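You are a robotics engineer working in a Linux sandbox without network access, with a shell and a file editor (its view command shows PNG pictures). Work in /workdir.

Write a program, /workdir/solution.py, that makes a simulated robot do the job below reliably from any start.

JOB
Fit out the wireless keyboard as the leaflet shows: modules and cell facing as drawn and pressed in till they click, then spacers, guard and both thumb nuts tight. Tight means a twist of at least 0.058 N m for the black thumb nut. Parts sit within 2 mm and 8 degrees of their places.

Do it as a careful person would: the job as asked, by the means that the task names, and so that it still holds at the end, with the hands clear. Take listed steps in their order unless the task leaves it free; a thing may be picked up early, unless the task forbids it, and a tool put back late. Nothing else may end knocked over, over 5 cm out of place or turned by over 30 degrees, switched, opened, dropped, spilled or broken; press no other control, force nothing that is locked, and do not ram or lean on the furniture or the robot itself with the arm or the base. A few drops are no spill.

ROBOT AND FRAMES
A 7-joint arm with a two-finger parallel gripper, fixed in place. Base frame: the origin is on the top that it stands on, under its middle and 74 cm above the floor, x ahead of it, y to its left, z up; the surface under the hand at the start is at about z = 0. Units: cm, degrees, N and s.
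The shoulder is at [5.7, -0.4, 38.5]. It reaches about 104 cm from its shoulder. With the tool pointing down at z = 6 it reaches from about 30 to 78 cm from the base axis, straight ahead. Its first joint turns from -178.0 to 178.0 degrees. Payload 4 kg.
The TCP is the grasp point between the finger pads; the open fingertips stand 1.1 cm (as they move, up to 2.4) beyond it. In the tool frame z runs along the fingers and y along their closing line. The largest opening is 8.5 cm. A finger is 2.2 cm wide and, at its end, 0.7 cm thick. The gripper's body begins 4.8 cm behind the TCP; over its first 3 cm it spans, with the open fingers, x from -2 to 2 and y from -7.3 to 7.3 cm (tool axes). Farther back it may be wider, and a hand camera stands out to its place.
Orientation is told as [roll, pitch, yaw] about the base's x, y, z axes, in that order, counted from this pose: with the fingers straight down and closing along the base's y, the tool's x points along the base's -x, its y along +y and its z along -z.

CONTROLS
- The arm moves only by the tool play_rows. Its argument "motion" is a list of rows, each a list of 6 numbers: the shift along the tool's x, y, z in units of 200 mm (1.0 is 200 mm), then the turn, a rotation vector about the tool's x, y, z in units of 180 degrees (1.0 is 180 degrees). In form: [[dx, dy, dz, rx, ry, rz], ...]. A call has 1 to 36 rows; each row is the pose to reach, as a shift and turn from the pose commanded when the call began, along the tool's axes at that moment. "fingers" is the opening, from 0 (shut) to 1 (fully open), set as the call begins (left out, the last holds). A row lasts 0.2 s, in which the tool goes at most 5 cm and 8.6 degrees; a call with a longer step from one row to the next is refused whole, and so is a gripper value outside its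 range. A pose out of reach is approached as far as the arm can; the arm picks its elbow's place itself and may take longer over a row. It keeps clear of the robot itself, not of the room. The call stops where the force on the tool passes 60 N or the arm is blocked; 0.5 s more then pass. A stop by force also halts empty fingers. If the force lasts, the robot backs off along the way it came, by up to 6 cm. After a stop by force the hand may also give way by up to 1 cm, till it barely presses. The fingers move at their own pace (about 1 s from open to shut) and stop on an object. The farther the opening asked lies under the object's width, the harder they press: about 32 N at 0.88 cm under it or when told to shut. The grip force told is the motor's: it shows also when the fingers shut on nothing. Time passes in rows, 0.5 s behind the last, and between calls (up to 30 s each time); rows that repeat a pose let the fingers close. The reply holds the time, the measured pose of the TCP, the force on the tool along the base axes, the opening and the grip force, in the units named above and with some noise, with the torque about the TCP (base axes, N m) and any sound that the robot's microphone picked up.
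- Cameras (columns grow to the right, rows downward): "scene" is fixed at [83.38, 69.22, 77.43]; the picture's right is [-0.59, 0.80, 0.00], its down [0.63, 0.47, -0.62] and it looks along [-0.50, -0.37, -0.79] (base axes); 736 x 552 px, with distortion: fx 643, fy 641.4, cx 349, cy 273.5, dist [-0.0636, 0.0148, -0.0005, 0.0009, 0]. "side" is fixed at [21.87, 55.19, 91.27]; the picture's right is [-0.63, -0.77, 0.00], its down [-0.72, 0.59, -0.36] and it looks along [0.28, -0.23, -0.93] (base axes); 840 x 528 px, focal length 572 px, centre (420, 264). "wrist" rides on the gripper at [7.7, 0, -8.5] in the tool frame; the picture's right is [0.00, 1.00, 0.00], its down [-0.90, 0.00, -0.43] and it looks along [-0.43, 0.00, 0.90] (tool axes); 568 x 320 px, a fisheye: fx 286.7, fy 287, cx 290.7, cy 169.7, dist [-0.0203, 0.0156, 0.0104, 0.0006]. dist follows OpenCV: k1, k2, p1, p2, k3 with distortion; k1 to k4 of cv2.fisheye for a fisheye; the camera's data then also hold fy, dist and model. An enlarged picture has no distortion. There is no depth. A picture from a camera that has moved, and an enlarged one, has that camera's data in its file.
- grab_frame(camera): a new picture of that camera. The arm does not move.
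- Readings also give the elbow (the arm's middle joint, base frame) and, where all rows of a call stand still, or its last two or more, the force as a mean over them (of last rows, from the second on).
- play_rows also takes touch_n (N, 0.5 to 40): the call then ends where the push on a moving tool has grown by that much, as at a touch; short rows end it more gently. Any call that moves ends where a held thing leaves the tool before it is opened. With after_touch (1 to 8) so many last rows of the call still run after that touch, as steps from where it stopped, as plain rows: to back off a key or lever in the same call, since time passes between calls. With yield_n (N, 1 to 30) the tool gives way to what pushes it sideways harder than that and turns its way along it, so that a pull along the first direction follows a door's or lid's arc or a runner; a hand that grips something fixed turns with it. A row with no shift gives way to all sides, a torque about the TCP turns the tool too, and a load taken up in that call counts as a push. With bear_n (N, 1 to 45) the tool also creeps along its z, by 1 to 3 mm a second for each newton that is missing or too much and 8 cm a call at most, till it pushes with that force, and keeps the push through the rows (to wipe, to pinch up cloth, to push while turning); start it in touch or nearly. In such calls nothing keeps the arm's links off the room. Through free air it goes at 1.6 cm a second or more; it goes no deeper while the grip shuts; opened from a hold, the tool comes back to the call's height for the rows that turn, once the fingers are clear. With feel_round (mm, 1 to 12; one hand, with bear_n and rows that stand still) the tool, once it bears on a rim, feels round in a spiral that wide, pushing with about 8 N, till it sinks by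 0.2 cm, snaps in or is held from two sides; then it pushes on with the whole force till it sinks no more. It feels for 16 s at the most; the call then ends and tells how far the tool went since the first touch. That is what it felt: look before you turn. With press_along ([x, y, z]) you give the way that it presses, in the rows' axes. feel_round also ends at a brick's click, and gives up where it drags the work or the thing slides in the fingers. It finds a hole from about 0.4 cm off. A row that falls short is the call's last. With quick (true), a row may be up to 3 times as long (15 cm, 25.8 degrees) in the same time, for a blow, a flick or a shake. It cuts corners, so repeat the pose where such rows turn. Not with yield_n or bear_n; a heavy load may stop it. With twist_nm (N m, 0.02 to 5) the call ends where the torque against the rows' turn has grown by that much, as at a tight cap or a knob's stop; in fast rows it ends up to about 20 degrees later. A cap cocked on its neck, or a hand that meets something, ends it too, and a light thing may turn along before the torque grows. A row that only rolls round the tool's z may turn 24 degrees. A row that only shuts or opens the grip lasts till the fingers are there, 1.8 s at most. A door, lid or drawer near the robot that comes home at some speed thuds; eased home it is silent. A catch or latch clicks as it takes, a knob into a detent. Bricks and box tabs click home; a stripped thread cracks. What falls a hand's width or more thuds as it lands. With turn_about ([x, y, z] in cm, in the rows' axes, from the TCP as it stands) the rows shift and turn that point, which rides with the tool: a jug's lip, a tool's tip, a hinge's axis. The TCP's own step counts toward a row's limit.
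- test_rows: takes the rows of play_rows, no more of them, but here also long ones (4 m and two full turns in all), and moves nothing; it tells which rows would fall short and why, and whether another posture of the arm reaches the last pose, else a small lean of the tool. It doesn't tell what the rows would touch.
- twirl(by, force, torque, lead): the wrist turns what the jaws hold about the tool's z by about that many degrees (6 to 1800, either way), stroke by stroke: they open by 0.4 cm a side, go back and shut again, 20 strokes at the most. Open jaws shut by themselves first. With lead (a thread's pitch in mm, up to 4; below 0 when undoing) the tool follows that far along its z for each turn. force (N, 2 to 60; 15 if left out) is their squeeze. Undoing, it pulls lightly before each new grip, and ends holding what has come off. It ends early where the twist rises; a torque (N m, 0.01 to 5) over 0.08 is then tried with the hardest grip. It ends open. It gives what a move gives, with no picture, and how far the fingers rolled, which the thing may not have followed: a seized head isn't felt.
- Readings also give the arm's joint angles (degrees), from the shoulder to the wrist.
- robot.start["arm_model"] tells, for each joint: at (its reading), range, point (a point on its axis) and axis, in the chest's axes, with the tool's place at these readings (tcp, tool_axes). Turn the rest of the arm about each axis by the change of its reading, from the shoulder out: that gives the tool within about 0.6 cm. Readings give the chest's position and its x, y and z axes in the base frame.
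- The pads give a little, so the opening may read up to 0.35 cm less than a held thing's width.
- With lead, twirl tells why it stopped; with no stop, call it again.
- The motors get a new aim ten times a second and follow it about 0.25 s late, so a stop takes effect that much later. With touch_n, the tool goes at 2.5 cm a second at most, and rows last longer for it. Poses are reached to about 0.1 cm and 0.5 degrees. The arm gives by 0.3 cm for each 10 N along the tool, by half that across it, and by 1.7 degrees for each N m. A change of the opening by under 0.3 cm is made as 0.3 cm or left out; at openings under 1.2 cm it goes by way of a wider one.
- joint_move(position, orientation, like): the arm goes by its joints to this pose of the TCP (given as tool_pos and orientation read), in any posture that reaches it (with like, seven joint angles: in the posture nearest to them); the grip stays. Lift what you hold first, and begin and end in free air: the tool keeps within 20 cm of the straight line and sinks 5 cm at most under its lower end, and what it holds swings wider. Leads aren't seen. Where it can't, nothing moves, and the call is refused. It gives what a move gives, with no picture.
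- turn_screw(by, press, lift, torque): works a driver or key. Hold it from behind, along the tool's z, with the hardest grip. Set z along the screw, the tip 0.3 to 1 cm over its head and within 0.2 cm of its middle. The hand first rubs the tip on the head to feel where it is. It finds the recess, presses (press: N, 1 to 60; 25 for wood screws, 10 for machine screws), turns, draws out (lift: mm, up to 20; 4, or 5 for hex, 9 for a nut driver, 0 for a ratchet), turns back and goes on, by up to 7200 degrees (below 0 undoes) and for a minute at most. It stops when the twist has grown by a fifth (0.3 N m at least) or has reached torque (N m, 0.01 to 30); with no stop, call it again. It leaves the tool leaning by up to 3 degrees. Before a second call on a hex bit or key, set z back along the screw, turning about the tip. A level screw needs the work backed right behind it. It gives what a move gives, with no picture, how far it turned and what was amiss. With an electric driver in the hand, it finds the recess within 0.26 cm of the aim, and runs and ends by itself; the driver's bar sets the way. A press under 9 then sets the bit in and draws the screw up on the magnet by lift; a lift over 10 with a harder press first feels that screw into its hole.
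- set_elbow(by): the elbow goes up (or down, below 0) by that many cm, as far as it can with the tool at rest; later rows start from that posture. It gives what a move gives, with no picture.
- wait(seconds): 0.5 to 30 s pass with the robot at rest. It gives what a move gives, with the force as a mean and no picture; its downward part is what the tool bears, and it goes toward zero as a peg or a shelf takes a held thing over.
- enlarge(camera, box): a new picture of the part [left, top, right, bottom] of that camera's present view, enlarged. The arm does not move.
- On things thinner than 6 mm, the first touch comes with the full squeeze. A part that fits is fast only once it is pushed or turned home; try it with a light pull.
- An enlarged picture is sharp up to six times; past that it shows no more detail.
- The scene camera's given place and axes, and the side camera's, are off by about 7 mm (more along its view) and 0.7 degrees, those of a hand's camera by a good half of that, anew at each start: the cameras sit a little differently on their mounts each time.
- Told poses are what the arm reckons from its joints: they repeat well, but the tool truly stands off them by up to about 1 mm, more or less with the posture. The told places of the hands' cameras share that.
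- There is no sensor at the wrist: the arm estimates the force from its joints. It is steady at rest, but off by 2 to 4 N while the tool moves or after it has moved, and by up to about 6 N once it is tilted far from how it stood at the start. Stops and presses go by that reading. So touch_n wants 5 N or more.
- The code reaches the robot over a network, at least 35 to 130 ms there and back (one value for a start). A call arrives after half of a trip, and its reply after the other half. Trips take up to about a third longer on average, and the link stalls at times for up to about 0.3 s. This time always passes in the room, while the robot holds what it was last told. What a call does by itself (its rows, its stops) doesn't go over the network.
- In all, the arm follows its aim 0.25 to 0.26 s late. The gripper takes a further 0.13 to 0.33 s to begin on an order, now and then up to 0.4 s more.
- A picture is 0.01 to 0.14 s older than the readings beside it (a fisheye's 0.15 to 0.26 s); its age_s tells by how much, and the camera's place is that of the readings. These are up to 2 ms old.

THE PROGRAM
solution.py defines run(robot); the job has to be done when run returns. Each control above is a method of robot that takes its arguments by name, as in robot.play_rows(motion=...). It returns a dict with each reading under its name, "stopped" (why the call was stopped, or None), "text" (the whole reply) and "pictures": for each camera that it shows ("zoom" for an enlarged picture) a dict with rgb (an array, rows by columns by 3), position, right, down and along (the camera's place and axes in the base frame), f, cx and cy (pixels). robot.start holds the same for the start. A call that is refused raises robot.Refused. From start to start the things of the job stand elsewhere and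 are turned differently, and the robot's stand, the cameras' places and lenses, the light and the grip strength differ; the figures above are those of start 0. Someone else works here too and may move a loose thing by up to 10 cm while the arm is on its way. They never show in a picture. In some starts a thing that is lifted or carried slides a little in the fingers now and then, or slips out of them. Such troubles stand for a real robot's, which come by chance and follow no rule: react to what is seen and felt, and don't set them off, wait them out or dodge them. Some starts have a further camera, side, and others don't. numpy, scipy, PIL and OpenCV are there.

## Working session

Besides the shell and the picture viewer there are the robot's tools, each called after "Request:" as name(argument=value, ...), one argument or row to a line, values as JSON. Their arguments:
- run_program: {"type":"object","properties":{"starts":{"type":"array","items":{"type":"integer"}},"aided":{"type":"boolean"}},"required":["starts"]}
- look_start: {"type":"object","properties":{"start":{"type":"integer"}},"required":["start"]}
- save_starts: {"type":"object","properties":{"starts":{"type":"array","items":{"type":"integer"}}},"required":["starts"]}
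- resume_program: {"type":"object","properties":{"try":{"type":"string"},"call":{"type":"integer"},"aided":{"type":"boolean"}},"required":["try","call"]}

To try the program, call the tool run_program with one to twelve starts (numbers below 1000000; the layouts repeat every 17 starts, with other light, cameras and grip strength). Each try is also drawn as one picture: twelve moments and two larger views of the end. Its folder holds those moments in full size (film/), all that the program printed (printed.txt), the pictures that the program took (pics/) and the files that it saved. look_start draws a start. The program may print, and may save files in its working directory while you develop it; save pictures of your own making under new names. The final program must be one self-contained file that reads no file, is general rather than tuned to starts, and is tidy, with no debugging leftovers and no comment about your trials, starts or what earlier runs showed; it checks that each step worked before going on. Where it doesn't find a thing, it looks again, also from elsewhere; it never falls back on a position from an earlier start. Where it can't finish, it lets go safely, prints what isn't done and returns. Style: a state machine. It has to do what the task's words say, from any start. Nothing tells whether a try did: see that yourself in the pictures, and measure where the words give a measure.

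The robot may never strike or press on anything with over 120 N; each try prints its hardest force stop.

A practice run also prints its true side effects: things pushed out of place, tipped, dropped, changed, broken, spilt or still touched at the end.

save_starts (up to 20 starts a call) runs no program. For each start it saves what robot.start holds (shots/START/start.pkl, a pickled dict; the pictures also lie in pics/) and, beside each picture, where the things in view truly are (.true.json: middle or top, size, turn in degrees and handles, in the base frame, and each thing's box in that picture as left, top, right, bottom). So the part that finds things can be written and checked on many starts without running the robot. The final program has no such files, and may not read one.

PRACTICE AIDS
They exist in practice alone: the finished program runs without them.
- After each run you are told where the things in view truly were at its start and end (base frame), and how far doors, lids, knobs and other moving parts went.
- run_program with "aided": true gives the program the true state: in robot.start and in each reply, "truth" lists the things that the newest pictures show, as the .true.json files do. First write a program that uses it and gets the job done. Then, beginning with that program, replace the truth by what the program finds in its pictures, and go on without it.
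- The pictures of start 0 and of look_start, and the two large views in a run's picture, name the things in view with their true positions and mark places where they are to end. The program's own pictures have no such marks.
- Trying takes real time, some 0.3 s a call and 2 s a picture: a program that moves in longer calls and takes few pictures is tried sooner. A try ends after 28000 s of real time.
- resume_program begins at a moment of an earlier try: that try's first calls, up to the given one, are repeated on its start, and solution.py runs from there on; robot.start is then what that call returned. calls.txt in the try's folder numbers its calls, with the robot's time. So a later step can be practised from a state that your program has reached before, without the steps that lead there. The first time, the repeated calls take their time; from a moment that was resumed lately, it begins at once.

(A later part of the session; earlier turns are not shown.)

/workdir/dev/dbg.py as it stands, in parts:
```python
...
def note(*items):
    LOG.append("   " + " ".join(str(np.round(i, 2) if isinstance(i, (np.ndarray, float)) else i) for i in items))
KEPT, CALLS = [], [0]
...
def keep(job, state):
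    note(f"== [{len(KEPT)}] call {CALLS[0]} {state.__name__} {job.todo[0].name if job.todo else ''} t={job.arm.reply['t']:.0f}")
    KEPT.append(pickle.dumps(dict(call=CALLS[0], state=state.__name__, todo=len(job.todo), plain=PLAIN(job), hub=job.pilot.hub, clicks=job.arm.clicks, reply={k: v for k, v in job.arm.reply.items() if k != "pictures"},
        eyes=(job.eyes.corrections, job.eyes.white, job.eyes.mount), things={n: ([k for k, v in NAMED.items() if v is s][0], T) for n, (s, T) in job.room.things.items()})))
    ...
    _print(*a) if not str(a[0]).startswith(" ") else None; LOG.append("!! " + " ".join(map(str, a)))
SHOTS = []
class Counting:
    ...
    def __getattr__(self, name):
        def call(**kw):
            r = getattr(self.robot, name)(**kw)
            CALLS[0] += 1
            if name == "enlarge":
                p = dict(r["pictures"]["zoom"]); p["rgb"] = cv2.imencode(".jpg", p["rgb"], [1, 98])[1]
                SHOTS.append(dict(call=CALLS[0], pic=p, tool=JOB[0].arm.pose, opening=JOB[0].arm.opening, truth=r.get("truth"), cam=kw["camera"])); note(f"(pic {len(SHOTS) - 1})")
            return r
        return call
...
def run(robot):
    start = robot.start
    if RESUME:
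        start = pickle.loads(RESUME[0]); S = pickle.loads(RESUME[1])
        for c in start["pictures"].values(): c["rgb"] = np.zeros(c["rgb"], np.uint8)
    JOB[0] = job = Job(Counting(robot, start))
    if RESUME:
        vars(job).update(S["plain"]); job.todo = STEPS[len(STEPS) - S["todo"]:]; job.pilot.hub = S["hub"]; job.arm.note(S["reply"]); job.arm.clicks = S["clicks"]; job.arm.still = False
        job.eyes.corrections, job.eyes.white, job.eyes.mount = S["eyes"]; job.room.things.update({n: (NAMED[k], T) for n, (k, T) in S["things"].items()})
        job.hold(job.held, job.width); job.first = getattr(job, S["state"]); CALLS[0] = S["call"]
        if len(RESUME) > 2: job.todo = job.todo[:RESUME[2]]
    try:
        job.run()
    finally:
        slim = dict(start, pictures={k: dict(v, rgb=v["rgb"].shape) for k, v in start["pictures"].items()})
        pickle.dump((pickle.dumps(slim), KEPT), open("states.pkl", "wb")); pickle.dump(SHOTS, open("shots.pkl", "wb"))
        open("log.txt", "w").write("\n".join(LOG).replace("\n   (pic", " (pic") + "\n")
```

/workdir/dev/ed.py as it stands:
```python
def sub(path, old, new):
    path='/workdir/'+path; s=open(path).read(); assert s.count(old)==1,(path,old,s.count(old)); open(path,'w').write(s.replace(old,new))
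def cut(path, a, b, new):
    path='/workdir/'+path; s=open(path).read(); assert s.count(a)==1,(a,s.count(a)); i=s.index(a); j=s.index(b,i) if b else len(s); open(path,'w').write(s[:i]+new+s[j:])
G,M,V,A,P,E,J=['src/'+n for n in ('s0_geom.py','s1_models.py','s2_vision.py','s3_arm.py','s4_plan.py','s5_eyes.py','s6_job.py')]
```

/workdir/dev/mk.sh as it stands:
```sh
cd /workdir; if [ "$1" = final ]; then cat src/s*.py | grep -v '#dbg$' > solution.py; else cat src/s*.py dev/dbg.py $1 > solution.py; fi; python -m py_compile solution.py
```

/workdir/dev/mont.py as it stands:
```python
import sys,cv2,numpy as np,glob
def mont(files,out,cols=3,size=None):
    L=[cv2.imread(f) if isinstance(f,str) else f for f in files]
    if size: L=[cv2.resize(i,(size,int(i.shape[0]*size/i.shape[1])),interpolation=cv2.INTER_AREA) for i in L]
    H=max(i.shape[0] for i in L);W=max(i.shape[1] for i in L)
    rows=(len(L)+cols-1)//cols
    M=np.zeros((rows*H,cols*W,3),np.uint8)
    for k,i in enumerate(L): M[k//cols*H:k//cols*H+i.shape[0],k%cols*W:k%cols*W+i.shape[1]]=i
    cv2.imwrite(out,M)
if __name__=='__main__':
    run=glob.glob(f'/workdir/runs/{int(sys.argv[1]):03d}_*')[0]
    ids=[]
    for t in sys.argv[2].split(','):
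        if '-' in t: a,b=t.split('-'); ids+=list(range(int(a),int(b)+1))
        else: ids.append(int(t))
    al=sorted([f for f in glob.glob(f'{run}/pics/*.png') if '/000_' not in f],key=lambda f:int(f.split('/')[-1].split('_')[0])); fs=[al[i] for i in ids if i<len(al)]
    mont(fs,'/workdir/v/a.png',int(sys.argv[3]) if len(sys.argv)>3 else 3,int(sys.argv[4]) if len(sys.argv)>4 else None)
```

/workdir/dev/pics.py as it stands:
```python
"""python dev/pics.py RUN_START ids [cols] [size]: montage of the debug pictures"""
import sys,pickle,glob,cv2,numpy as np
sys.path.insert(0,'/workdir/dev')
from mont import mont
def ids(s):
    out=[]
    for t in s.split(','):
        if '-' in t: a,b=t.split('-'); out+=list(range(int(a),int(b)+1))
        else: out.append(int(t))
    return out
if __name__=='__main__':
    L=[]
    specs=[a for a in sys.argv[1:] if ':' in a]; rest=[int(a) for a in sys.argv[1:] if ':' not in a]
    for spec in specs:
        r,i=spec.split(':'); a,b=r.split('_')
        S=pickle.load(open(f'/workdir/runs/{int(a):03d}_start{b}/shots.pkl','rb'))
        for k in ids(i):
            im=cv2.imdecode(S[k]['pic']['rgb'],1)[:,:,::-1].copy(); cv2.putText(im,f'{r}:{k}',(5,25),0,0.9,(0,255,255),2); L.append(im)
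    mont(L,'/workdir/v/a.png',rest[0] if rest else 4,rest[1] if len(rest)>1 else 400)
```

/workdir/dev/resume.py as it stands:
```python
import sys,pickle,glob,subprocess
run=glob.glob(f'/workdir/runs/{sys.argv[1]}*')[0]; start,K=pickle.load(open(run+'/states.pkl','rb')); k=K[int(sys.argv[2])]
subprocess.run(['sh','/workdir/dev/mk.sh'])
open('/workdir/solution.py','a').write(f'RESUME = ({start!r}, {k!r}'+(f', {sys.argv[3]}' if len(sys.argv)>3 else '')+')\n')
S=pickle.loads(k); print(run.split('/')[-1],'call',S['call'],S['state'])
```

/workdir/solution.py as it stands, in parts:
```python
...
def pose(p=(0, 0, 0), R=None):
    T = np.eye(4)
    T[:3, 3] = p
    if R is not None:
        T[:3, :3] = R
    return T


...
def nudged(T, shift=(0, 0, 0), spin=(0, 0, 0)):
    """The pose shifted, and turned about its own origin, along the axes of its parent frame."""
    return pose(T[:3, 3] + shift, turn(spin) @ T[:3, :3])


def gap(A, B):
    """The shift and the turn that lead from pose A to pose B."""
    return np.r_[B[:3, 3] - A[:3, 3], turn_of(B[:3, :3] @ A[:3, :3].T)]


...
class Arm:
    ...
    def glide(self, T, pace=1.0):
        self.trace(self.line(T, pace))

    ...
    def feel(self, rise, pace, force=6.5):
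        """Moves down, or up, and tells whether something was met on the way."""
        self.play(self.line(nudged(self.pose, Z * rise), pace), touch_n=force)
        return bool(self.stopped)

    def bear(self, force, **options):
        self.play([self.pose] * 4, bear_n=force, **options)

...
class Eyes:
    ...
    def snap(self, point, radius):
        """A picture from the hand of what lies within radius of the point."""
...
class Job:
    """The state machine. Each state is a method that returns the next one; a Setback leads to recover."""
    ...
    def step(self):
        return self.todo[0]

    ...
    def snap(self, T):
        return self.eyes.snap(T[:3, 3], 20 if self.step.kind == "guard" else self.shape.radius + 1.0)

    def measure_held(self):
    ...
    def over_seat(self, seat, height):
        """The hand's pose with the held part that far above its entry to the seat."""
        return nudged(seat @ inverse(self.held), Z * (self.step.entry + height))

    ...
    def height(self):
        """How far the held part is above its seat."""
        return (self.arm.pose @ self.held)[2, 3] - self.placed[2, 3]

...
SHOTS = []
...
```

View /workdir/v/a.png

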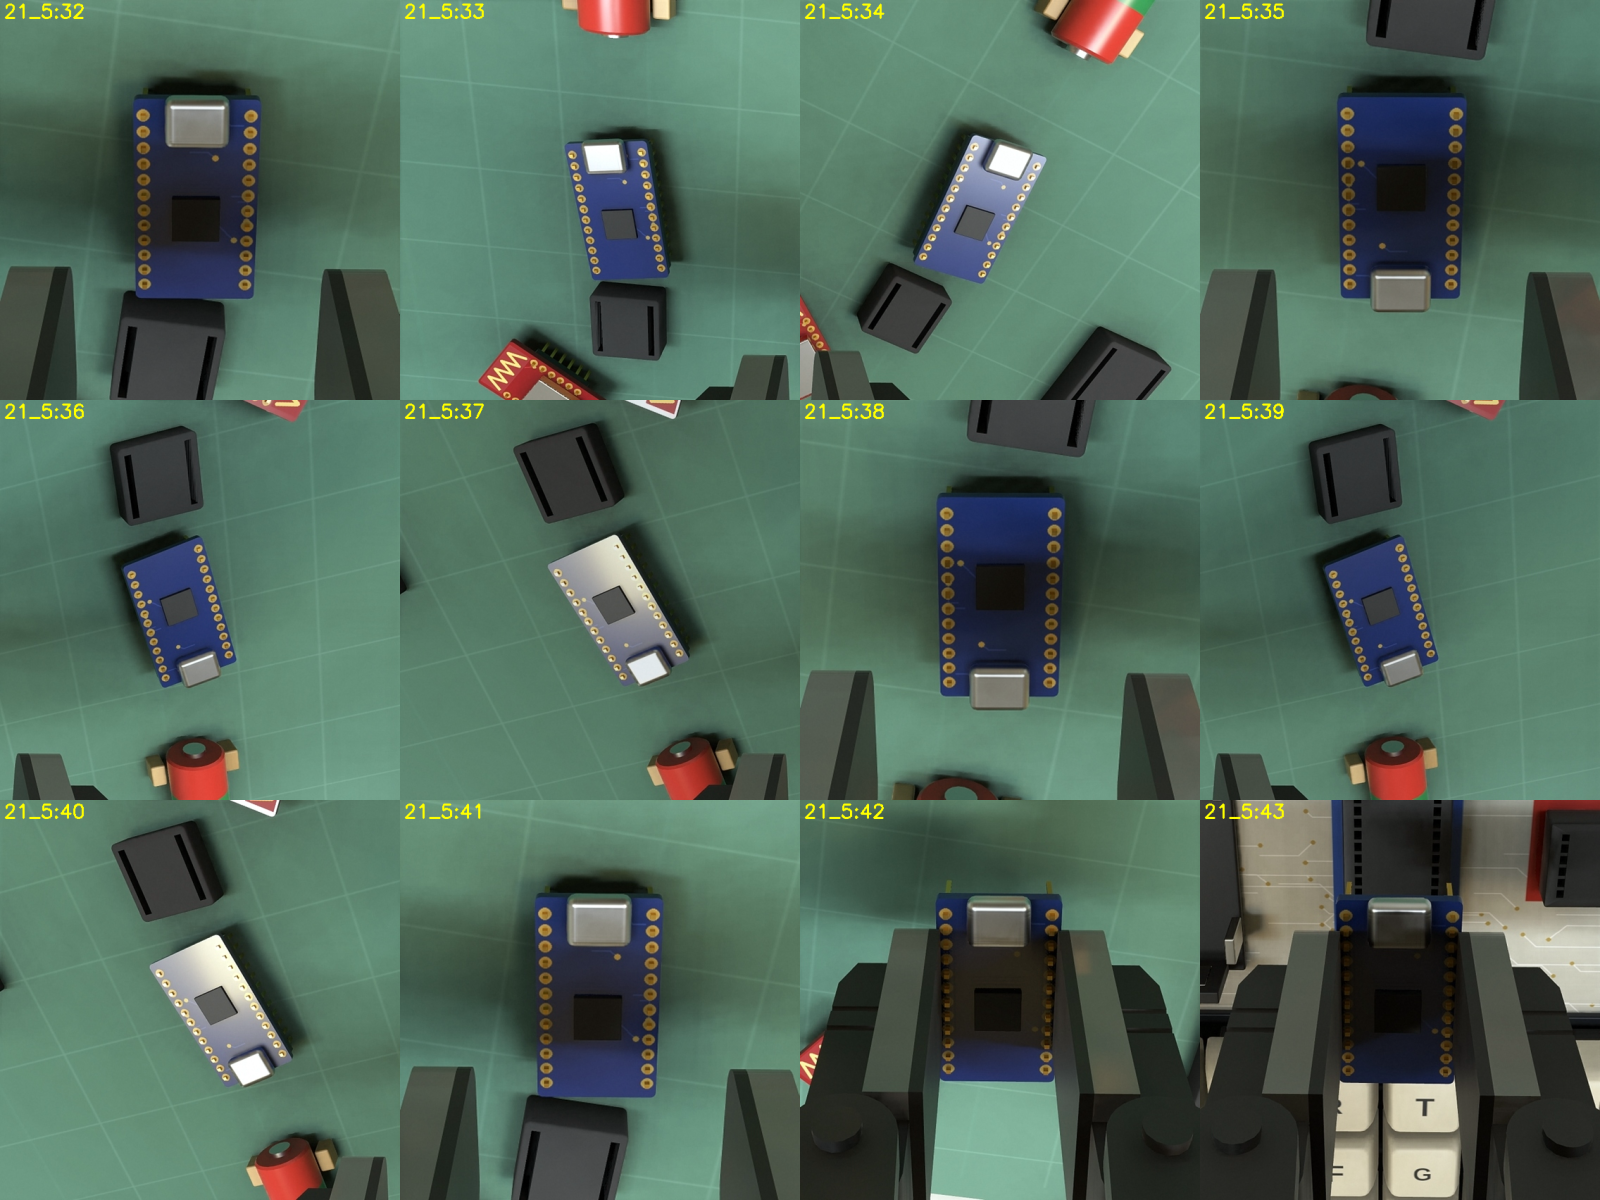

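```bash
cd /workdir; python - <<'EOF'
exec(open('/workdir/dev/ed.py').read())
sub('dev/dbg.py','''            CALLS[0] += 1
''','''            CALLS[0] += 1
            if "tool_pos" in r and name != "enlarge":
                last = np.array(kw["motion"][-1]) * [20, 20, 20, 180, 180, 180] if "motion" in kw else ""
                TRACE.append(f"{CALLS[0]} t={r['t']:.1f} {name} {len(kw.get('motion', ''))} {last} { {k: (round(v, 2) if isinstance(v, float) else v) for k, v in kw.items() if k not in ('motion', 'like', 'position', 'orientation')} } -> {r['tool_pos']} {r['orientation']} F{r['force']} M{r['ft_torque']} o={r['opening']} {r['stopped'] or ''} {[l for l in r['text'].split(chr(10)) if 'heard' in l] or ''}")
''')
sub('dev/dbg.py','SHOTS = []','SHOTS, TRACE = [], []')
sub('dev/dbg.py','''        open("log.txt", "w")''','''        open("trace.txt", "w").write("\\n".join(TRACE) + "\\n")
        open("log.txt", "w")''')
sub('dev/dbg.py','''    note(f"== [''','''    TRACE.append(f"== [{len(KEPT)}] {state.__name__}")
    note(f"== [''')
EOF
python dev/resume.py 021_start5 4 2
```

```text
021_start5 call 98 pick
```

Request:
resume_program(
  try="021_start5",
  call=98,
)

```text
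start 5: the program ran to its end; ended at 409 s after 144 calls; force stops 0; side effects: none; picture: runs/022_start5/film.png
truly, at the start (base frame, cm): clear guard plate middle [49.3, 14.4, 1.9], turned 45.0 degrees; brass spacer middle [61.7, 32.0, 1.1], turned 171.0 degrees; brass spacer middle [73.5, 13.0, 2.0], turned 27.0 degrees; blue controller module middle [41.3, -2.4, 1.6], turned -127.0 degrees; red radio module middle [39.1, 2.8, 1.6], turned -81.0 degrees; purple display module middle [30.8, 1.6, 1.0], turned -92.0 degrees; green cell middle [45.8, -6.9, 1.7], turned 45.0 degrees; black thumb nut middle [68.2, 22.6, 1.7], turned 153.0 degrees; black thumb nut middle [68.9, 12.7, 1.7], turned -41.0 degrees; wireless keyboard middle [58.3, 5.4, 3.0], turned 45.0 degrees; green kit board middle [55.3, 8.4, 1.0], turned 45.0 degrees
truly, at the end (base frame, cm): clear guard plate middle [49.3, 14.4, 1.9], turned 45.0 degrees; brass spacer middle [61.7, 32.0, 1.1], turned 169.0 degrees; brass spacer middle [73.5, 13.0, 2.0], turned 27.0 degrees; blue controller module middle [54.6, 6.8, 2.9], turned 45.0 degrees; red radio module middle [57.4, 9.6, 2.9], turned 46.0 degrees; purple display module middle [30.8, 1.6, 1.0], turned -92.0 degrees; green cell middle [45.8, -6.8, 1.7], turned 45.0 degrees; black thumb nut middle [68.2, 22.6, 1.7], turned 153.0 degrees; black thumb nut middle [68.9, 12.7, 1.7], turned -41.0 degrees; wireless keyboard middle [58.3, 5.4, 3.0], turned 45.0 degrees; green kit board middle [55.3, 8.4, 1.0], turned 45.0 degrees; leaflet middle [43.5, 32.6, 13.3], turned 42.0 degrees
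pick: the fingers did not close on the blue module as planned
line_up: the red module was not made out between the fingers
The keyboard is fitted out.
```

```bash
cd /workdir; cut -c1-230 runs/022_start5/trace.txt | head -60; grep -E "grasp|shut|held|hover|touch" runs/022_start5/log.txt
```

```text
== [0] pick
99 t=178.2 play_rows 3 [0. 0. 0. 0. 0. 0.] {'fingers': 0.34} -> [42.95, -12.06, 10.11] [0.0, 0.1, 160.2] F[1.2, 1.4, 0.5] M[-0.25, 0.2, -0.14] o=2.91  
100 t=180.5 joint_move 0  {} -> [41.25, -2.27, 7.58] [-0.3, -0.2, 143.1] F[1.3, -1.5, 0.9] M[0.25, 0.02, -0.25] o=2.91  
101 t=181.6 wait 0  {'seconds': 0.5} -> [41.28, -2.29, 7.6] [-0.3, -0.2, 143.1] F[1.3, -1.6, 0.8] M[0.26, 0.02, -0.25] o=2.91  
103 t=182.8 play_rows 2 [-0.02  0.04 -0.07 -0.24  0.08  0.16] {} -> [41.19, -2.29, 7.73] [0.0, 0.2, 142.6] F[1.3, -0.3, 0.8] M[0.06, 0.04, -0.18] o=2.91  
104 t=183.8 play_rows 2 [ 0.05 -0.02  0.06  0.06 -0.32 -0.33] {} -> [41.22, -2.29, 7.65] [0.0, -0.5, 143.2] F[0.4, -0.9, 0.8] M[0.14, -0.07, -0.12] o=2.91  
105 t=187.4 play_rows 15 [0.03 0.   3.35 0.   0.   0.  ] {'touch_n': 6.5} -> [41.29, -2.29, 4.28] [0.0, -0.5, 143.1] F[0.8, -0.7, 2.5] M[0.19, 0.03, -0.05] o=2.91  
106 t=188.4 play_rows 2 [-0.03  0.04  0.11  0.06  0.38  0.16] {} -> [41.18, -2.29, 4.2] [0.0, 0.2, 143.1] F[0.8, -0.7, 1.8] M[0.16, 0.09, -0.08] o=2.91  
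107 t=189.4 play_rows 2 [ 0.06 -0.02  0.03  0.06 -0.32  0.17] {} -> [41.29, -2.33, 4.17] [0.0, -0.2, 142.8] F[1.0, -1.5, 1.8] M[0.19, 0.07, -0.08] o=2.91  
108 t=191.2 play_rows 3 [0. 0. 0. 0. 0. 0.] {'fingers': 0.0} -> [41.31, -2.37, 4.4] [-0.1, -0.1, 142.8] F[0.4, -1.7, 6.2] M[0.01, -0.01, -0.1] o=0.87  
109 t=193.2 play_rows 3 [0. 0. 0. 0. 0. 0.] {'fingers': 0.34} -> [41.31, -2.36, 4.4] [0.0, -0.2, 142.8] F[1.0, -0.4, 1.3] M[-0.06, 0.07, -0.13] o=2.88  
== [1] recover
110 t=196.5 play_rows 13 [-0.01  0.   -3.5   0.    0.    0.  ] {'touch_n': 12} -> [41.29, -2.39, 7.67] [0.0, -0.2, 142.8] F[0.9, -1.0, -0.1] M[0.18, 0.05, -0.24] o=2.88  
== [2] locate
111 t=197.7 joint_move 0  {} -> [36.58, -6.09, 10.13] [-0.2, -0.2, 140.1] F[2.1, 0.4, -0.4] M[0.03, 0.24, -0.12] o=2.88  
112 t=198.8 wait 0  {'seconds': 0.5} -> [36.62, -6.09, 10.11] [-0.1, -0.2, 140.1] F[2.3, 0.6, -0.3] M[-0.01, 0.26, -0.11] o=2.88  
114 t=200.5 joint_move 0  {} -> [42.25, 3.62, 10.06] [0.1, 0.0, 160.0] F[0.9, -0.7, 1.0] M[0.21, 0.0, -0.15] o=2.88  
115 t=201.6 wait 0  {'seconds': 0.5} -> [42.26, 3.57, 10.09] [0.0, 0.1, 160.0] F[0.7, -0.2, 1.5] M[0.08, 0.03, -0.15] o=2.88  
== [3] pick
117 t=208.8 play_rows 3 [0. 0. 0. 0. 0. 0.] {'fingers': 0.34} -> [42.26, 3.57, 10.08] [0.0, 0.1, 160.0] F[0.7, -0.1, 1.3] M[0.07, 0.03, -0.15] o=2.88  
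118 t=218.0 joint_move 0  {} -> [41.24, -2.29, 7.67] [0.1, 0.0, -37.2] F[0.3, -0.8, 1.3] M[0.06, 0.04, -0.07] o=2.88  
119 t=219.1 wait 0  {'seconds': 0.5} -> [41.24, -2.28, 7.67] [0.1, 0.0, -37.2] F[0.3, -0.6, 1.4] M[0.03, 0.04, -0.08] o=2.88  
121 t=222.9 play_rows 15 [ 0.   -0.01  3.35  0.    0.    0.  ] {'touch_n': 6.5} -> [41.26, -2.3, 4.26] [0.1, 0.0, -37.2] F[-0.7, 0.1, 2.9] M[0.02, -0.19, 0.0] o=2.88  
122 t=223.9 play_rows 2 [ 0.04 -0.02  0.1   0.12  0.03 -0.13] {} -> [41.15, -2.3, 4.15] [-0.1, 0.2, -36.9] F[0.2, 0.4, 2.1] M[-0.05, -0.02, -0.02] o=2.88  
123 t=224.9 play_rows 2 [-0.05  0.05 -0.01 -0.08 -0.17  0.17] {} -> [41.26, -2.33, 4.14] [-0.1, 0.2, -36.9] F[0.0, 0.3, 1.9] M[-0.09, -0.01, -0.05] o=2.88  
124 t=225.9 play_rows 2 [ 0.06  0.01 -0.02 -0.08 -0.17  0.17] {} -> [41.2, -2.23, 4.24] [0.0, -0.3, -37.3] F[-0.2, -0.1, 1.4] M[0.03, 0.05, -0.22] o=2.88  
125 t=226.9 play_rows 2 [-0.05 -0.04  0.08  0.02  0.33 -0.23] {} -> [41.19, -2.32, 4.11] [0.0, -0.3, -37.3] F[0.2, 0.3, 1.7] M[-0.08, 0.09, -0.22] o=2.88  
126 t=228.7 play_rows 3 [0. 0. 0. 0. 0. 0.] {'fingers': 0.0} -> [41.19, -2.31, 4.11] [0.0, -0.3, -36.8] F[0.2, 0.2, 1.7] M[-0.05, 0.09, -0.22] o=1.8  
127 t=230.5 play_rows 6 [-0.02  0.   -3.5   0.    0.    0.  ] {} -> [41.28, -2.28, 7.66] [0.0, 0.1, -36.8] F[-0.1, 0.6, -0.3] M[-0.11, -0.05, -0.11] o=1.8  
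128 t=231.6 wait 0  {'seconds': 0.5} -> [41.26, -2.29, 7.65] [-0.1, 0.1, -36.8] F[0.0, 0.7, -0.3] M[-0.13, -0.03, -0.12] o=1.8  
== [4] bring
134 t=238.3 play_rows 24 [ -1.66   2.76  -2.84   0.24   0.94 161.48] {} -> [44.23, -1.07, 10.46] [-0.6, 0.0, 161.4] F[1.3, 0.6, -0.8] M[-0.08, 0.16, -0.1] o=1.8  
135 t=241.6 play_rows 13 [  7.25 -10.78   1.12   0.15   0.07  26.59] {} -> [54.53, 6.85, 9.44] [-0.6, -0.4, 135.2] F[0.0, -0.5, 0.3] M[0.05, -0.14, -0.14] o=1.8  
== [5] line_up
136 t=242.7 wait 0  {'seconds': 0.5} -> [54.52, 6.83, 9.44] [-0.6, -0.4, 135.1] F[0.0, -0.3, 0.4] M[0.03, -0.12, -0.14] o=1.8  
138 t=245.2 play_rows 6 [0.   0.01 2.48 0.22 0.15 0.28] {} -> [54.53, 6.86, 6.94] [-1.0, -0.2, 134.7] F[0.1, 0.2, 2.1] M[-0.05, -0.01, -0.02] o=1.8  
139 t=246.2 wait 0  {'seconds': 0.5} -> [54.54, 6.86, 6.95] [-1.0, -0.2, 134.7] F[0.1, 0.2, 2.0] M[-0.05, -0.03, -0.02] o=1.8  
142 t=248.9 play_rows 5 [-0.03  0.02  0.62 -0.23 -0.16 -0.23] {} -> [54.55, 6.87, 6.39] [-0.6, -0.5, 134.6] F[-0.1, 0.1, 2.2] M[0.05, -0.01, -0.05] o=1.8  
143 t=249.9 play_rows 2 [-0.03  0.02  0.06  0.17  0.14 -0.34] {} -> [54.51, 6.88, 6.36] [-1.0, -0.2, 135.1] F[0.0, 0.0, 2.1] M[0.06, -0.01, -0.09] o=1.8  
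== [6] push_in
144 t=252.3 play_rows 15 [0.   0.02 1.33 0.   0.   0.  ] {'touch_n': 6.5} -> [54.55, 6.82, 5.92] [-1.0, -0.2, 135.1] F[0.1, -0.2, 3.7] M[0.18, -0.07, -0.06] o=1.8 stopped in row 9: the force on the tool changed by as much as was a
145 t=253.7 play_rows 4 [0. 0. 0. 0. 0. 0.] {'bear_n': 12} -> [54.54, 6.83, 5.85] [-1.0, 0.0, 135.1] F[-1.3, -1.4, 12.4] M[0.14, -0.04, -0.07] o=1.8  
146 t=255.1 play_rows 4 [0. 0. 0. 0. 0. 0.] {'bear_n': 20} -> [54.54, 6.85, 5.8] [-1.0, 0.1, 135.1] F[-4.2, 0.1, 21.6] M[-0.01, 0.04, -0.09] o=1.8  
147 t=256.5 play_rows 4 [0. 0. 0. 0. 0. 0.] {'bear_n': 25} -> [54.55, 6.83, 5.36] [-1.0, -0.2, 135.1] F[-5.8, -1.8, 21.0] M[0.18, 0.07, 0.02] o=1.8  ['heard: snap']
148 t=257.9 play_rows 4 [0. 0. 0. 0. 0. 0.] {'bear_n': 4} -> [54.54, 6.83, 5.36] [-1.1, -0.1, 135.2] F[2.4, -0.8, 4.5] M[0.2, -0.15, 0.02] o=1.8  
149 t=259.5 play_rows 3 [0. 0. 0. 0. 0. 0.] {'fingers': 0.29} -> [54.49, 6.84, 5.28] [-0.7, -0.4, 135.2] F[0.3, -0.5, 1.6] M[0.12, 0.01, -0.05] o=2.49  
150 t=260.6 wait 0  {'seconds': 0.5} -> [54.5, 6.84, 5.3] [-0.7, -0.4, 135.2] F[0.3, -0.6, 1.8] M[0.14, 0.01, -0.04] o=2.49  
151 t=262.6 play_rows 7 [-0.02 -0.04 -3.5   0.    0.    0.  ] {} -> [54.53, 6.89, 8.83] [-0.8, -0.3, 135.2] F[-1.6, -0.2, -0.3] M[0.05, -0.21, -0.18] o=2.49  
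== [7] check
152 t=263.7 wait 0  {'seconds': 0.5} -> [54.51, 6.87, 8.8] [-0.8, -0.3, 135.2] F[-1.4, -0.1, -0.3] M[0.02, -0.18, -0.17] o=2.49  
== [8] begin_step
== [9] pick
154 t=265.8 play_rows 3 [0. 0. 0. 0. 0. 0.] {'fingers': 0.46} -> [54.52, 6.87, 8.8] [-0.8, -0.3, 135.2] F[-1.6, -0.2, -0.2] M[0.04, -0.21, -0.17] o=3.87  
155 t=267.0 joint_move 0  {} -> [54.56, 6.92, 12.8] [-0.9, -0.3, 135.2] F[-0.2, -0.1, -0.6] M[0.02, -0.02, -0.22] o=3.87  
156 t=271.5 joint_move 0  {} -> [39.08, 2.8, 11.23] [-0.1, 0.0, 98.6] F[1.7, -0.8, 0.6] M[0.14, 0.12, -0.06] o=3.87  
157 t=272.7 joint_move 0  {} -> [39.14, 2.79, 7.25] [0.0, 0.0, 98.6] F[0.7, -0.5, 1.7] M[0.11, 0.07, 0.04] o=3.87  
158 t=273.8 wait 0  {'seconds': 0.5} -> [39.14, 2.79, 7.28] [-0.1, 0.0, 98.6] F[0.8, -0.4, 1.8] M[0.1, 0.09, 0.04] o=3.87  
160 t=274.9 play_rows 2 [ 0.05  0.04  0.01 -0.1  -0.26  0.05] {} -> [39.15, 2.78, 7.27] [-0.1, -0.5, 98.6] F[1.0, -0.5, 0.7] M[0.16, 0.08, -0.09] o=3.87  
161 t=278.5 play_rows 15 [0.03 0.01 3.35 0.   0.   0.  ] {'touch_n': 6.5} -> [39.13, 2.71, 3.88] [-0.1, -0.5, 98.6] F[0.6, -0.8, 1.6] M[0.13, 0.09, -0.02] o=3.87  
162 t=279.5 play_rows 2 [-0.03  0.02  0.11 -0.1   0.24  0.05] {} -> [39.12, 2.72, 3.77] [0.2, -0.2, 98.6] F[0.6, -1.0, 1.3] M[0.09, 0.14, -0.09] o=3.87  
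   grasp width 1.8 open 2.9 lean 0 work 0.0 cost 0.01 (pic 0)
   hover support 0.94 [ 0.01 -0.    0.02 -0.02  0.09 -0.04]
   shut 0.87 29.1
   grasp width 1.8 open 2.9 lean 0 work 0.0 cost 0.04 (pic 3)
   hover support 0.95 [-0.    0.03  0.   -0.01 -0.03 -0.03]
   shut 1.8 28.7 (pic 4)
   held support 0.96 [ 0.04 -0.03 -0.04 -0.72 -0.1  -0.39]
   held support 0.86 [ 0.02  0.    0.01 -0.12  0.02  0.01] (pic 6)
   held support 0.89 [ 0.01 -0.01 -0.01  0.05  0.11  0.16]
   touch True height 0.54 entry 0.55 [ 0.05 -0.06  0.54  0.06 -0.27  0.16]
   grasp width 2.8 open 3.9 lean 0 work 1.0 cost 1.10 (pic 9)
   hover support 0.91 [-0.01 -0.02 -0.    0.12  0.01 -0.01]
   shut 2.79 28.8 (pic 10)
   held support 0.95 [-0.02 -0.03 -0.02  0.1   0.08 -0.03]
   held support 0.94 [ 0.03  0.05  0.02 -0.03  0.    0.03]
   touched -0.01
   grasp width 1.6 open 2.7 lean 0 work 0.0 cost 0.02 (pic 14)
   hover support 0.93 [ 0.05  0.03  0.02 -0.01  0.18 -0.  ]
   shut 1.32 28.6 (pic 15)
   held support 0.53 [ 0.01 -0.09 -0.03 -0.42 -0.6   3.41]
   held support 0.33 [ 0.25 -0.04  0.94  0.14 37.23 -1.41]
   held support 0.57 [-0.03 -0.03  0.03 -0.22  0.12  0.27]
   grasp width 1.6 open 2.7 lean 0 work 0.0 cost 0.01 (pic 20)
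   hover support 0.88 [ 0.02  0.    0.02  0.01 -0.08 -0.08]
   shut 1.59 28.7 (pic 21)
   held support 0.81 [ 0.05  0.04 -0.03 -0.62  0.32  0.16]
   held support 0.63 [-0.2   0.    0.27 -0.11 -2.18  0.49] (pic 23)
   held support 0.63 [ 0.02  0.01 -0.04  0.03  0.48 -0.07]
   touch True height 0.31 entry 0.55 [-0.    0.03  0.31  0.05  0.16  0.2 ]
```

```bash
cd /workdir; cat > dev/x_push.py <<'EOF'

def truth_of(job, key):
    job.snap(job.arm.pose @ job.held if job.held is not None else job.placed)
    for t in SHOTS[-1]["truth"] or []:
        if key in str(t.get("name")): note({k: v for k, v in t.items() if k not in ("box", "boxes", "name")})
def push_in(self):
    key = self.step.kind
    truth_of(self, key)
    self.arm.feel(-self.height() - 0.35, 0.1)
    truth_of(self, key)
    for force in (12, 20, 25, 30, 4):
        self.arm.bear(force); note("bear", force, self.arm.pose[2, 3]); truth_of(self, key)
    for k in range(4):
        self.arm.glide(nudged(self.arm.pose, Z * 0.2), 0.1); note("pull", self.arm.pose[2, 3], self.arm.reply["force"]); truth_of(self, key)
    return None
Job.push_in = push_in
EOF
python dev/resume.py 021_start1 31 1; cat dev/x_push.py >> solution.py
```

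```text
021_start1 call 262 push_in
```

Request:
resume_program(
  try="021_start1",
  call=262,
  aided=true,
)

```text
start 1: the program ran to its end; ended at 464 s after 32 calls; force stops 0; side effects: wb display is still touched; picture: runs/023_start1/film.png
truly, at the start (base frame, cm): clear guard plate middle [45.0, 24.7, 1.9], turned 180.0 degrees; brass spacer middle [27.9, 22.9, 2.0], turned 25.0 degrees; brass spacer middle [20.6, 41.6, 2.0], turned 60.0 degrees; blue controller module middle [65.1, 42.6, 1.6], turned -6.0 degrees; red radio module middle [59.3, 23.9, 1.6], turned 10.0 degrees; purple display module middle [70.6, 41.0, 1.6], turned 88.0 degrees; green cell middle [59.4, 36.9, 1.7], turned 11.0 degrees; black thumb nut middle [29.1, 43.0, 1.7], turned 169.0 degrees; black thumb nut middle [21.6, 32.4, 1.7], turned 159.0 degrees; leaflet middle [53.6, 6.2, 13.3], turned -171.0 degrees
truly, at the end (base frame, cm): clear guard plate middle [45.0, 24.7, 1.9], turned 180.0 degrees; brass spacer middle [27.9, 22.9, 2.0], turned 25.0 degrees; brass spacer middle [20.6, 41.6, 2.0], turned 60.0 degrees; blue controller module middle [46.7, 33.8, 3.4], turned -180.0 degrees; red radio module middle [42.8, 33.9, 3.4], turned -179.0 degrees; purple display module middle [39.1, 33.9, 3.4], turned -180.0 degrees; green cell middle [59.4, 36.9, 1.7], turned 11.0 degrees; black thumb nut middle [29.1, 43.0, 1.7], turned 169.0 degrees; black thumb nut middle [21.6, 32.4, 1.7], turned 159.0 degrees; green kit board middle [45.0, 33.2, 1.0], turned 180.0 degrees; wireless keyboard middle [45.1, 37.5, 3.3], turned -180.0 degrees; leaflet middle [53.6, 6.2, 13.3], turned -171.0 degrees
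```

```bash
cd /workdir; cut -c1-250 runs/023_start1/log.txt; grep play_rows runs/023_start1/trace.txt | cut -c1-220
```

```text
   == [0] call 262 push_in purple module t=436 (pic 0)
   {'centre': [39.0, 33.8, 4.0], 'size': [1.4, 3.8, 1.2], 'yaw': -180.0, 'tilt': 0, 'foot_top_z': [3.4, 4.6]} (pic 1)
   {'centre': [39.0, 33.9, 3.4], 'size': [1.4, 3.8, 1.2], 'yaw': -180.0, 'tilt': 0, 'foot_top_z': [2.8, 4.0]}
   bear 12 5.88 (pic 2)
   {'centre': [39.0, 33.9, 3.4], 'size': [1.4, 3.8, 1.2], 'yaw': -180.0, 'tilt': 0, 'foot_top_z': [2.8, 4.0]}
   bear 20 5.85 (pic 3)
   {'centre': [39.0, 33.9, 3.4], 'size': [1.4, 3.8, 1.2], 'yaw': -180.0, 'tilt': 0, 'foot_top_z': [2.8, 4.0]}
!!     ['heard: snap']
   bear 25 5.35 (pic 4)
   {'centre': [39.0, 33.9, 2.9], 'size': [1.4, 3.8, 1.2], 'yaw': -180.0, 'tilt': 0, 'foot_top_z': [2.3, 3.5]}
   bear 30 5.31 (pic 5)
   {'centre': [39.1, 33.9, 2.9], 'size': [1.4, 3.8, 1.2], 'yaw': -180.0, 'tilt': 1, 'foot_top_z': [2.2, 3.5]}
   bear 4 5.33 (pic 6)
   {'centre': [39.1, 33.9, 2.9], 'size': [1.4, 3.8, 1.2], 'yaw': -180.0, 'tilt': 0, 'foot_top_z': [2.3, 3.5]}
   pull 5.34 [0.0, 1.8, 1.2] (pic 7)
   {'centre': [39.1, 33.9, 2.9], 'size': [1.4, 3.8, 1.2], 'yaw': -180.0, 'tilt': 0, 'foot_top_z': [2.3, 3.5]}
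   pull 5.39 [0.6, 2.3, -3.8] (pic 8)
   {'centre': [39.1, 33.9, 2.9], 'size': [1.4, 3.8, 1.2], 'yaw': -180.0, 'tilt': 0, 'foot_top_z': [2.3, 3.6]}
   pull 5.67 [2.3, 2.2, -3.9] (pic 9)
   {'centre': [39.1, 33.9, 3.2], 'size': [1.4, 3.8, 1.2], 'yaw': -180.0, 'tilt': 1, 'foot_top_z': [2.6, 3.8]}
   pull 5.89 [2.1, 2.0, -5.1] (pic 10)
   {'centre': [39.1, 33.9, 3.4], 'size': [1.4, 3.8, 1.2], 'yaw': -180.0, 'tilt': 0, 'foot_top_z': [2.8, 4.0]}
265 t=439.6 play_rows 15 [0.   0.01 1.34 0.   0.   0.  ] {'touch_n': 6.5} -> [39.06, 33.84, 5.9] [-0.5, -0.1, -89.9] F[-0.9, 0.0, 0.8] M[-0.12, -0.1, -0.02] o=1.4 stopped in row 9: the force on the tool changed by as muc
268 t=442.1 play_rows 4 [0. 0. 0. 0. 0. 0.] {'bear_n': 12} -> [39.06, 33.84, 5.88] [-0.6, 0.0, -89.9] F[-3.5, -2.4, 12.4] M[-0.19, -0.04, -0.02] o=1.4  
271 t=444.7 play_rows 4 [0. 0. 0. 0. 0. 0.] {'bear_n': 20} -> [39.06, 33.83, 5.85] [-0.5, 0.0, -89.9] F[-4.7, -3.8, 18.7] M[-0.23, 0.04, -0.02] o=1.4  
274 t=447.2 play_rows 4 [0. 0. 0. 0. 0. 0.] {'bear_n': 25} -> [39.06, 33.81, 5.35] [-0.5, -0.1, -89.9] F[-3.3, -1.6, 17.1] M[-0.4, 0.08, 0.03] o=1.4  ['heard: snap']
277 t=449.8 play_rows 4 [0. 0. 0. 0. 0. 0.] {'bear_n': 30} -> [39.06, 33.81, 5.31] [-0.4, 0.0, -89.9] F[-4.9, -4.2, 29.5] M[-0.39, 0.11, 0.04] o=1.4  
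280 t=452.3 play_rows 4 [0. 0. 0. 0. 0. 0.] {'bear_n': 4} -> [39.07, 33.81, 5.33] [-0.5, -0.1, -89.9] F[-0.5, 1.3, 3.8] M[-0.32, 0.01, 0.03] o=1.4  
283 t=454.9 play_rows 4 [-0.  -0.  -0.2  0.   0.   0. ] {} -> [39.07, 33.81, 5.34] [-0.5, -0.1, -89.9] F[0.0, 1.8, 1.2] M[-0.32, -0.01, 0.03] o=1.4  
286 t=457.4 play_rows 4 [-0.  -0.  -0.2  0.   0.   0. ] {} -> [39.07, 33.81, 5.39] [-0.5, -0.1, -89.9] F[0.6, 2.3, -3.8] M[-0.31, -0.02, 0.02] o=1.4  
289 t=460.0 play_rows 4 [-0.  -0.  -0.2  0.   0.   0. ] {} -> [39.09, 33.82, 5.67] [-0.4, -0.1, -89.9] F[2.3, 2.2, -3.9] M[-0.27, -0.04, -0.01] o=1.4  
292 t=462.5 play_rows 4 [-0.  -0.  -0.2  0.   0.   0. ] {} -> [39.12, 33.82, 5.89] [-0.5, -0.1, -89.9] F[2.1, 2.0, -5.1] M[-0.39, 0.13, 0.0] o=1.4  
```

```bash
cd /workdir; cat > dev/x_push.py <<'EOF'

def truth_of(job, key):
    job.snap(job.arm.pose @ job.held if job.held is not None else job.placed)
    for t in SHOTS[-1]["truth"] or []:
        if key in str(t.get("name")) or "keyboard" in str(t.get("name")): note({k: v for k, v in t.items() if k not in ("box", "boxes", "name")})
def recover(self):
    key = self.step.kind
    truth_of(self, key)
    for k in range(4):
        self.arm.glide(nudged(self.arm.pose, Z * 0.3), 0.1); note("pull", self.arm.pose[2, 3], self.arm.reply["force"]); truth_of(self, key)
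    return None
Job.recover = recover
EOF
python dev/resume.py 021_start1 32 1; cat dev/x_push.py >> solution.py
```

```text
021_start1 call 268 recover
```

Request:
resume_program(
  try="021_start1",
  call=268,
  aided=true,
)

```text
start 1: the program ran to its end; ended at 457 s after 14 calls; force stops 0; side effects: wb display is still touched; picture: runs/024_start1/film.png
truly, at the start (base frame, cm): clear guard plate middle [45.0, 24.7, 1.9], turned 180.0 degrees; brass spacer middle [27.9, 22.9, 2.0], turned 25.0 degrees; brass spacer middle [20.6, 41.6, 2.0], turned 60.0 degrees; blue controller module middle [65.1, 42.6, 1.6], turned -6.0 degrees; red radio module middle [59.3, 23.9, 1.6], turned 10.0 degrees; purple display module middle [70.6, 41.0, 1.6], turned 88.0 degrees; green cell middle [59.4, 36.9, 1.7], turned 11.0 degrees; black thumb nut middle [29.1, 43.0, 1.7], turned 169.0 degrees; black thumb nut middle [21.6, 32.4, 1.7], turned 159.0 degrees; leaflet middle [53.6, 6.2, 13.3], turned -171.0 degrees
truly, at the end (base frame, cm): clear guard plate middle [45.0, 24.7, 1.9], turned 180.0 degrees; brass spacer middle [27.9, 22.9, 2.0], turned 25.0 degrees; brass spacer middle [20.6, 41.6, 2.0], turned 60.0 degrees; blue controller module middle [46.6, 33.8, 2.9], turned 180.0 degrees; red radio module middle [42.7, 33.9, 2.9], turned -180.0 degrees; purple display module middle [39.0, 33.9, 4.3], turned 180.0 degrees; green cell middle [59.4, 36.9, 1.7], turned 11.0 degrees; black thumb nut middle [29.1, 43.0, 1.7], turned 169.0 degrees; black thumb nut middle [21.6, 32.4, 1.7], turned 159.0 degrees; green kit board middle [45.0, 33.2, 1.0], turned 180.0 degrees; wireless keyboard middle [45.0, 37.5, 3.0], turned 180.0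 degrees; leaflet middle [53.6, 6.2, 13.3], turned -171.0 degrees
```

```bash
cd /workdir; cut -c1-250 runs/024_start1/log.txt; python dev/pics.py 21_1:64,65 24_1:0-4 23_1:4 4 400
```

```text
   == [0] call 268 recover purple module t=445 (pic 0)
   {'centre': [39.0, 33.8, 3.2], 'size': [1.4, 3.8, 1.2], 'yaw': -180.0, 'tilt': 14, 'foot_top_z': [2.2, 4.2]}
   {'centre': [45.0, 37.4, 3.0], 'size': [20.8, 13.2, 4.1], 'yaw': -180.0, 'tilt': 0, 'foot_top_z': [1.0, 5.1]}
   pull 5.44 [1.6, -0.9, -2.5] (pic 1)
   {'centre': [39.0, 33.9, 3.3], 'size': [1.4, 3.8, 1.2], 'yaw': -180.0, 'tilt': 14, 'foot_top_z': [2.3, 4.3]}
   {'centre': [45.0, 37.5, 3.0], 'size': [20.8, 13.2, 4.1], 'yaw': 180.0, 'tilt': 0, 'foot_top_z': [1.0, 5.1]}
   pull 5.9 [0.1, -0.1, -1.1] (pic 2)
   {'centre': [39.0, 33.9, 3.7], 'size': [1.4, 3.8, 1.2], 'yaw': -180.0, 'tilt': 14, 'foot_top_z': [2.7, 4.7]}
   {'centre': [45.0, 37.5, 3.0], 'size': [20.8, 13.2, 4.1], 'yaw': 180.0, 'tilt': 0, 'foot_top_z': [1.0, 5.1]}
   pull 6.17 [-1.4, 1.0, -1.1] (pic 3)
   {'centre': [39.0, 33.9, 4.0], 'size': [1.4, 3.8, 1.2], 'yaw': 180.0, 'tilt': 14, 'foot_top_z': [3.0, 5.0]}
   {'centre': [45.0, 37.5, 3.0], 'size': [20.8, 13.2, 4.1], 'yaw': 180.0, 'tilt': 0, 'foot_top_z': [1.0, 5.1]}
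   pull 6.53 [-0.7, -0.3, -1.5] (pic 4)
   {'centre': [39.0, 33.9, 4.3], 'size': [1.4, 3.8, 1.2], 'yaw': 180.0, 'tilt': 14, 'foot_top_z': [3.3, 5.4]}
   {'centre': [45.0, 37.5, 3.0], 'size': [20.8, 13.2, 4.1], 'yaw': 180.0, 'tilt': 0, 'foot_top_z': [1.0, 5.1]}
```

View /workdir/v/a.png

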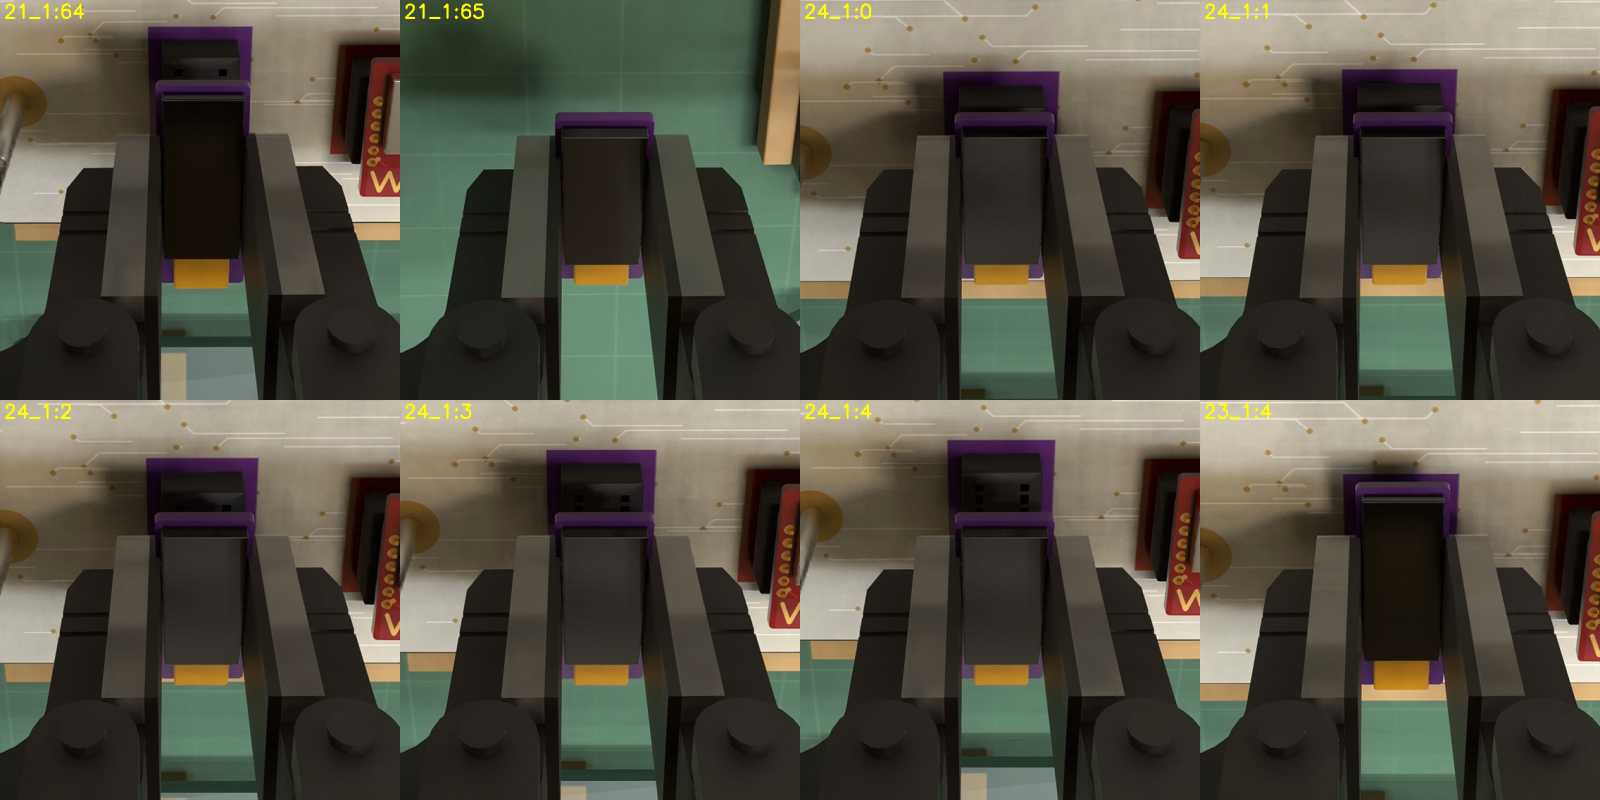

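```bash
cd /workdir; cat > dev/x_push.py <<'EOF'

def push_in(self):
    K = self.kit[:3, :3]
    for d in [(0, y) for y in np.arange(-0.24, 0.25, 0.04)] + [(x, 0) for x in np.arange(-0.2, 0.21, 0.04)]:
        self.arm.glide(nudged(self.over_seat(self.placed, 0.35), K @ [*d, 0]), 0.3)
        a = K.T @ gap(self.placed, self.arm.pose @ self.held)[:3]
        self.arm.feel(-0.9, 0.06)
        e = gap(self.placed, self.arm.pose @ self.held)
        note(np.array(d), a, K.T @ e[:3], K.T @ e[3:], K.T @ self.arm.reply["force"])
        self.arm.glide(nudged(self.arm.pose, Z * 0.45), 0.3)
    self.measure_held()
    return None
Job.push_in = push_in
EOF
python dev/resume.py 021_start1 31 1; cat dev/x_push.py >> solution.py
```

```text
021_start1 call 262 push_in
```

Request:
resume_program(
  try="021_start1",
  call=262,
)

```text
start 1: the program ran to its end; ended at 569 s after 74 calls; force stops 0; side effects: wb display is still touched; picture: runs/025_start1/film.png
truly, at the start (base frame, cm): clear guard plate middle [45.0, 24.7, 1.9], turned 180.0 degrees; brass spacer middle [27.9, 22.9, 2.0], turned 25.0 degrees; brass spacer middle [20.6, 41.6, 2.0], turned 60.0 degrees; blue controller module middle [65.1, 42.6, 1.6], turned -6.0 degrees; red radio module middle [59.3, 23.9, 1.6], turned 10.0 degrees; purple display module middle [70.6, 41.0, 1.6], turned 88.0 degrees; green cell middle [59.4, 36.9, 1.7], turned 11.0 degrees; black thumb nut middle [29.1, 43.0, 1.7], turned 169.0 degrees; black thumb nut middle [21.6, 32.4, 1.7], turned 159.0 degrees; leaflet middle [53.6, 6.2, 13.3], turned -171.0 degrees
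truly, at the end (base frame, cm): clear guard plate middle [45.0, 24.7, 1.9], turned 180.0 degrees; brass spacer middle [27.9, 22.9, 2.0], turned 25.0 degrees; brass spacer middle [20.6, 41.6, 2.0], turned 60.0 degrees; blue controller module middle [46.6, 33.8, 3.0], turned -180.0 degrees; red radio module middle [42.7, 33.8, 2.9], turned -180.0 degrees; purple display module middle [38.8, 33.9, 3.9], turned -180.0 degrees; green cell middle [59.4, 36.9, 1.7], turned 11.0 degrees; black thumb nut middle [29.1, 43.0, 1.7], turned 169.0 degrees; black thumb nut middle [21.6, 32.4, 1.7], turned 159.0 degrees; green kit board middle [45.0, 33.2, 1.0], turned -180.0 degrees; wireless keyboard middle [45.0, 37.4, 3.0], turned -180.0 degrees; leaflet middle [53.6, 6.2, 13.3], turned -171.0 degrees
```

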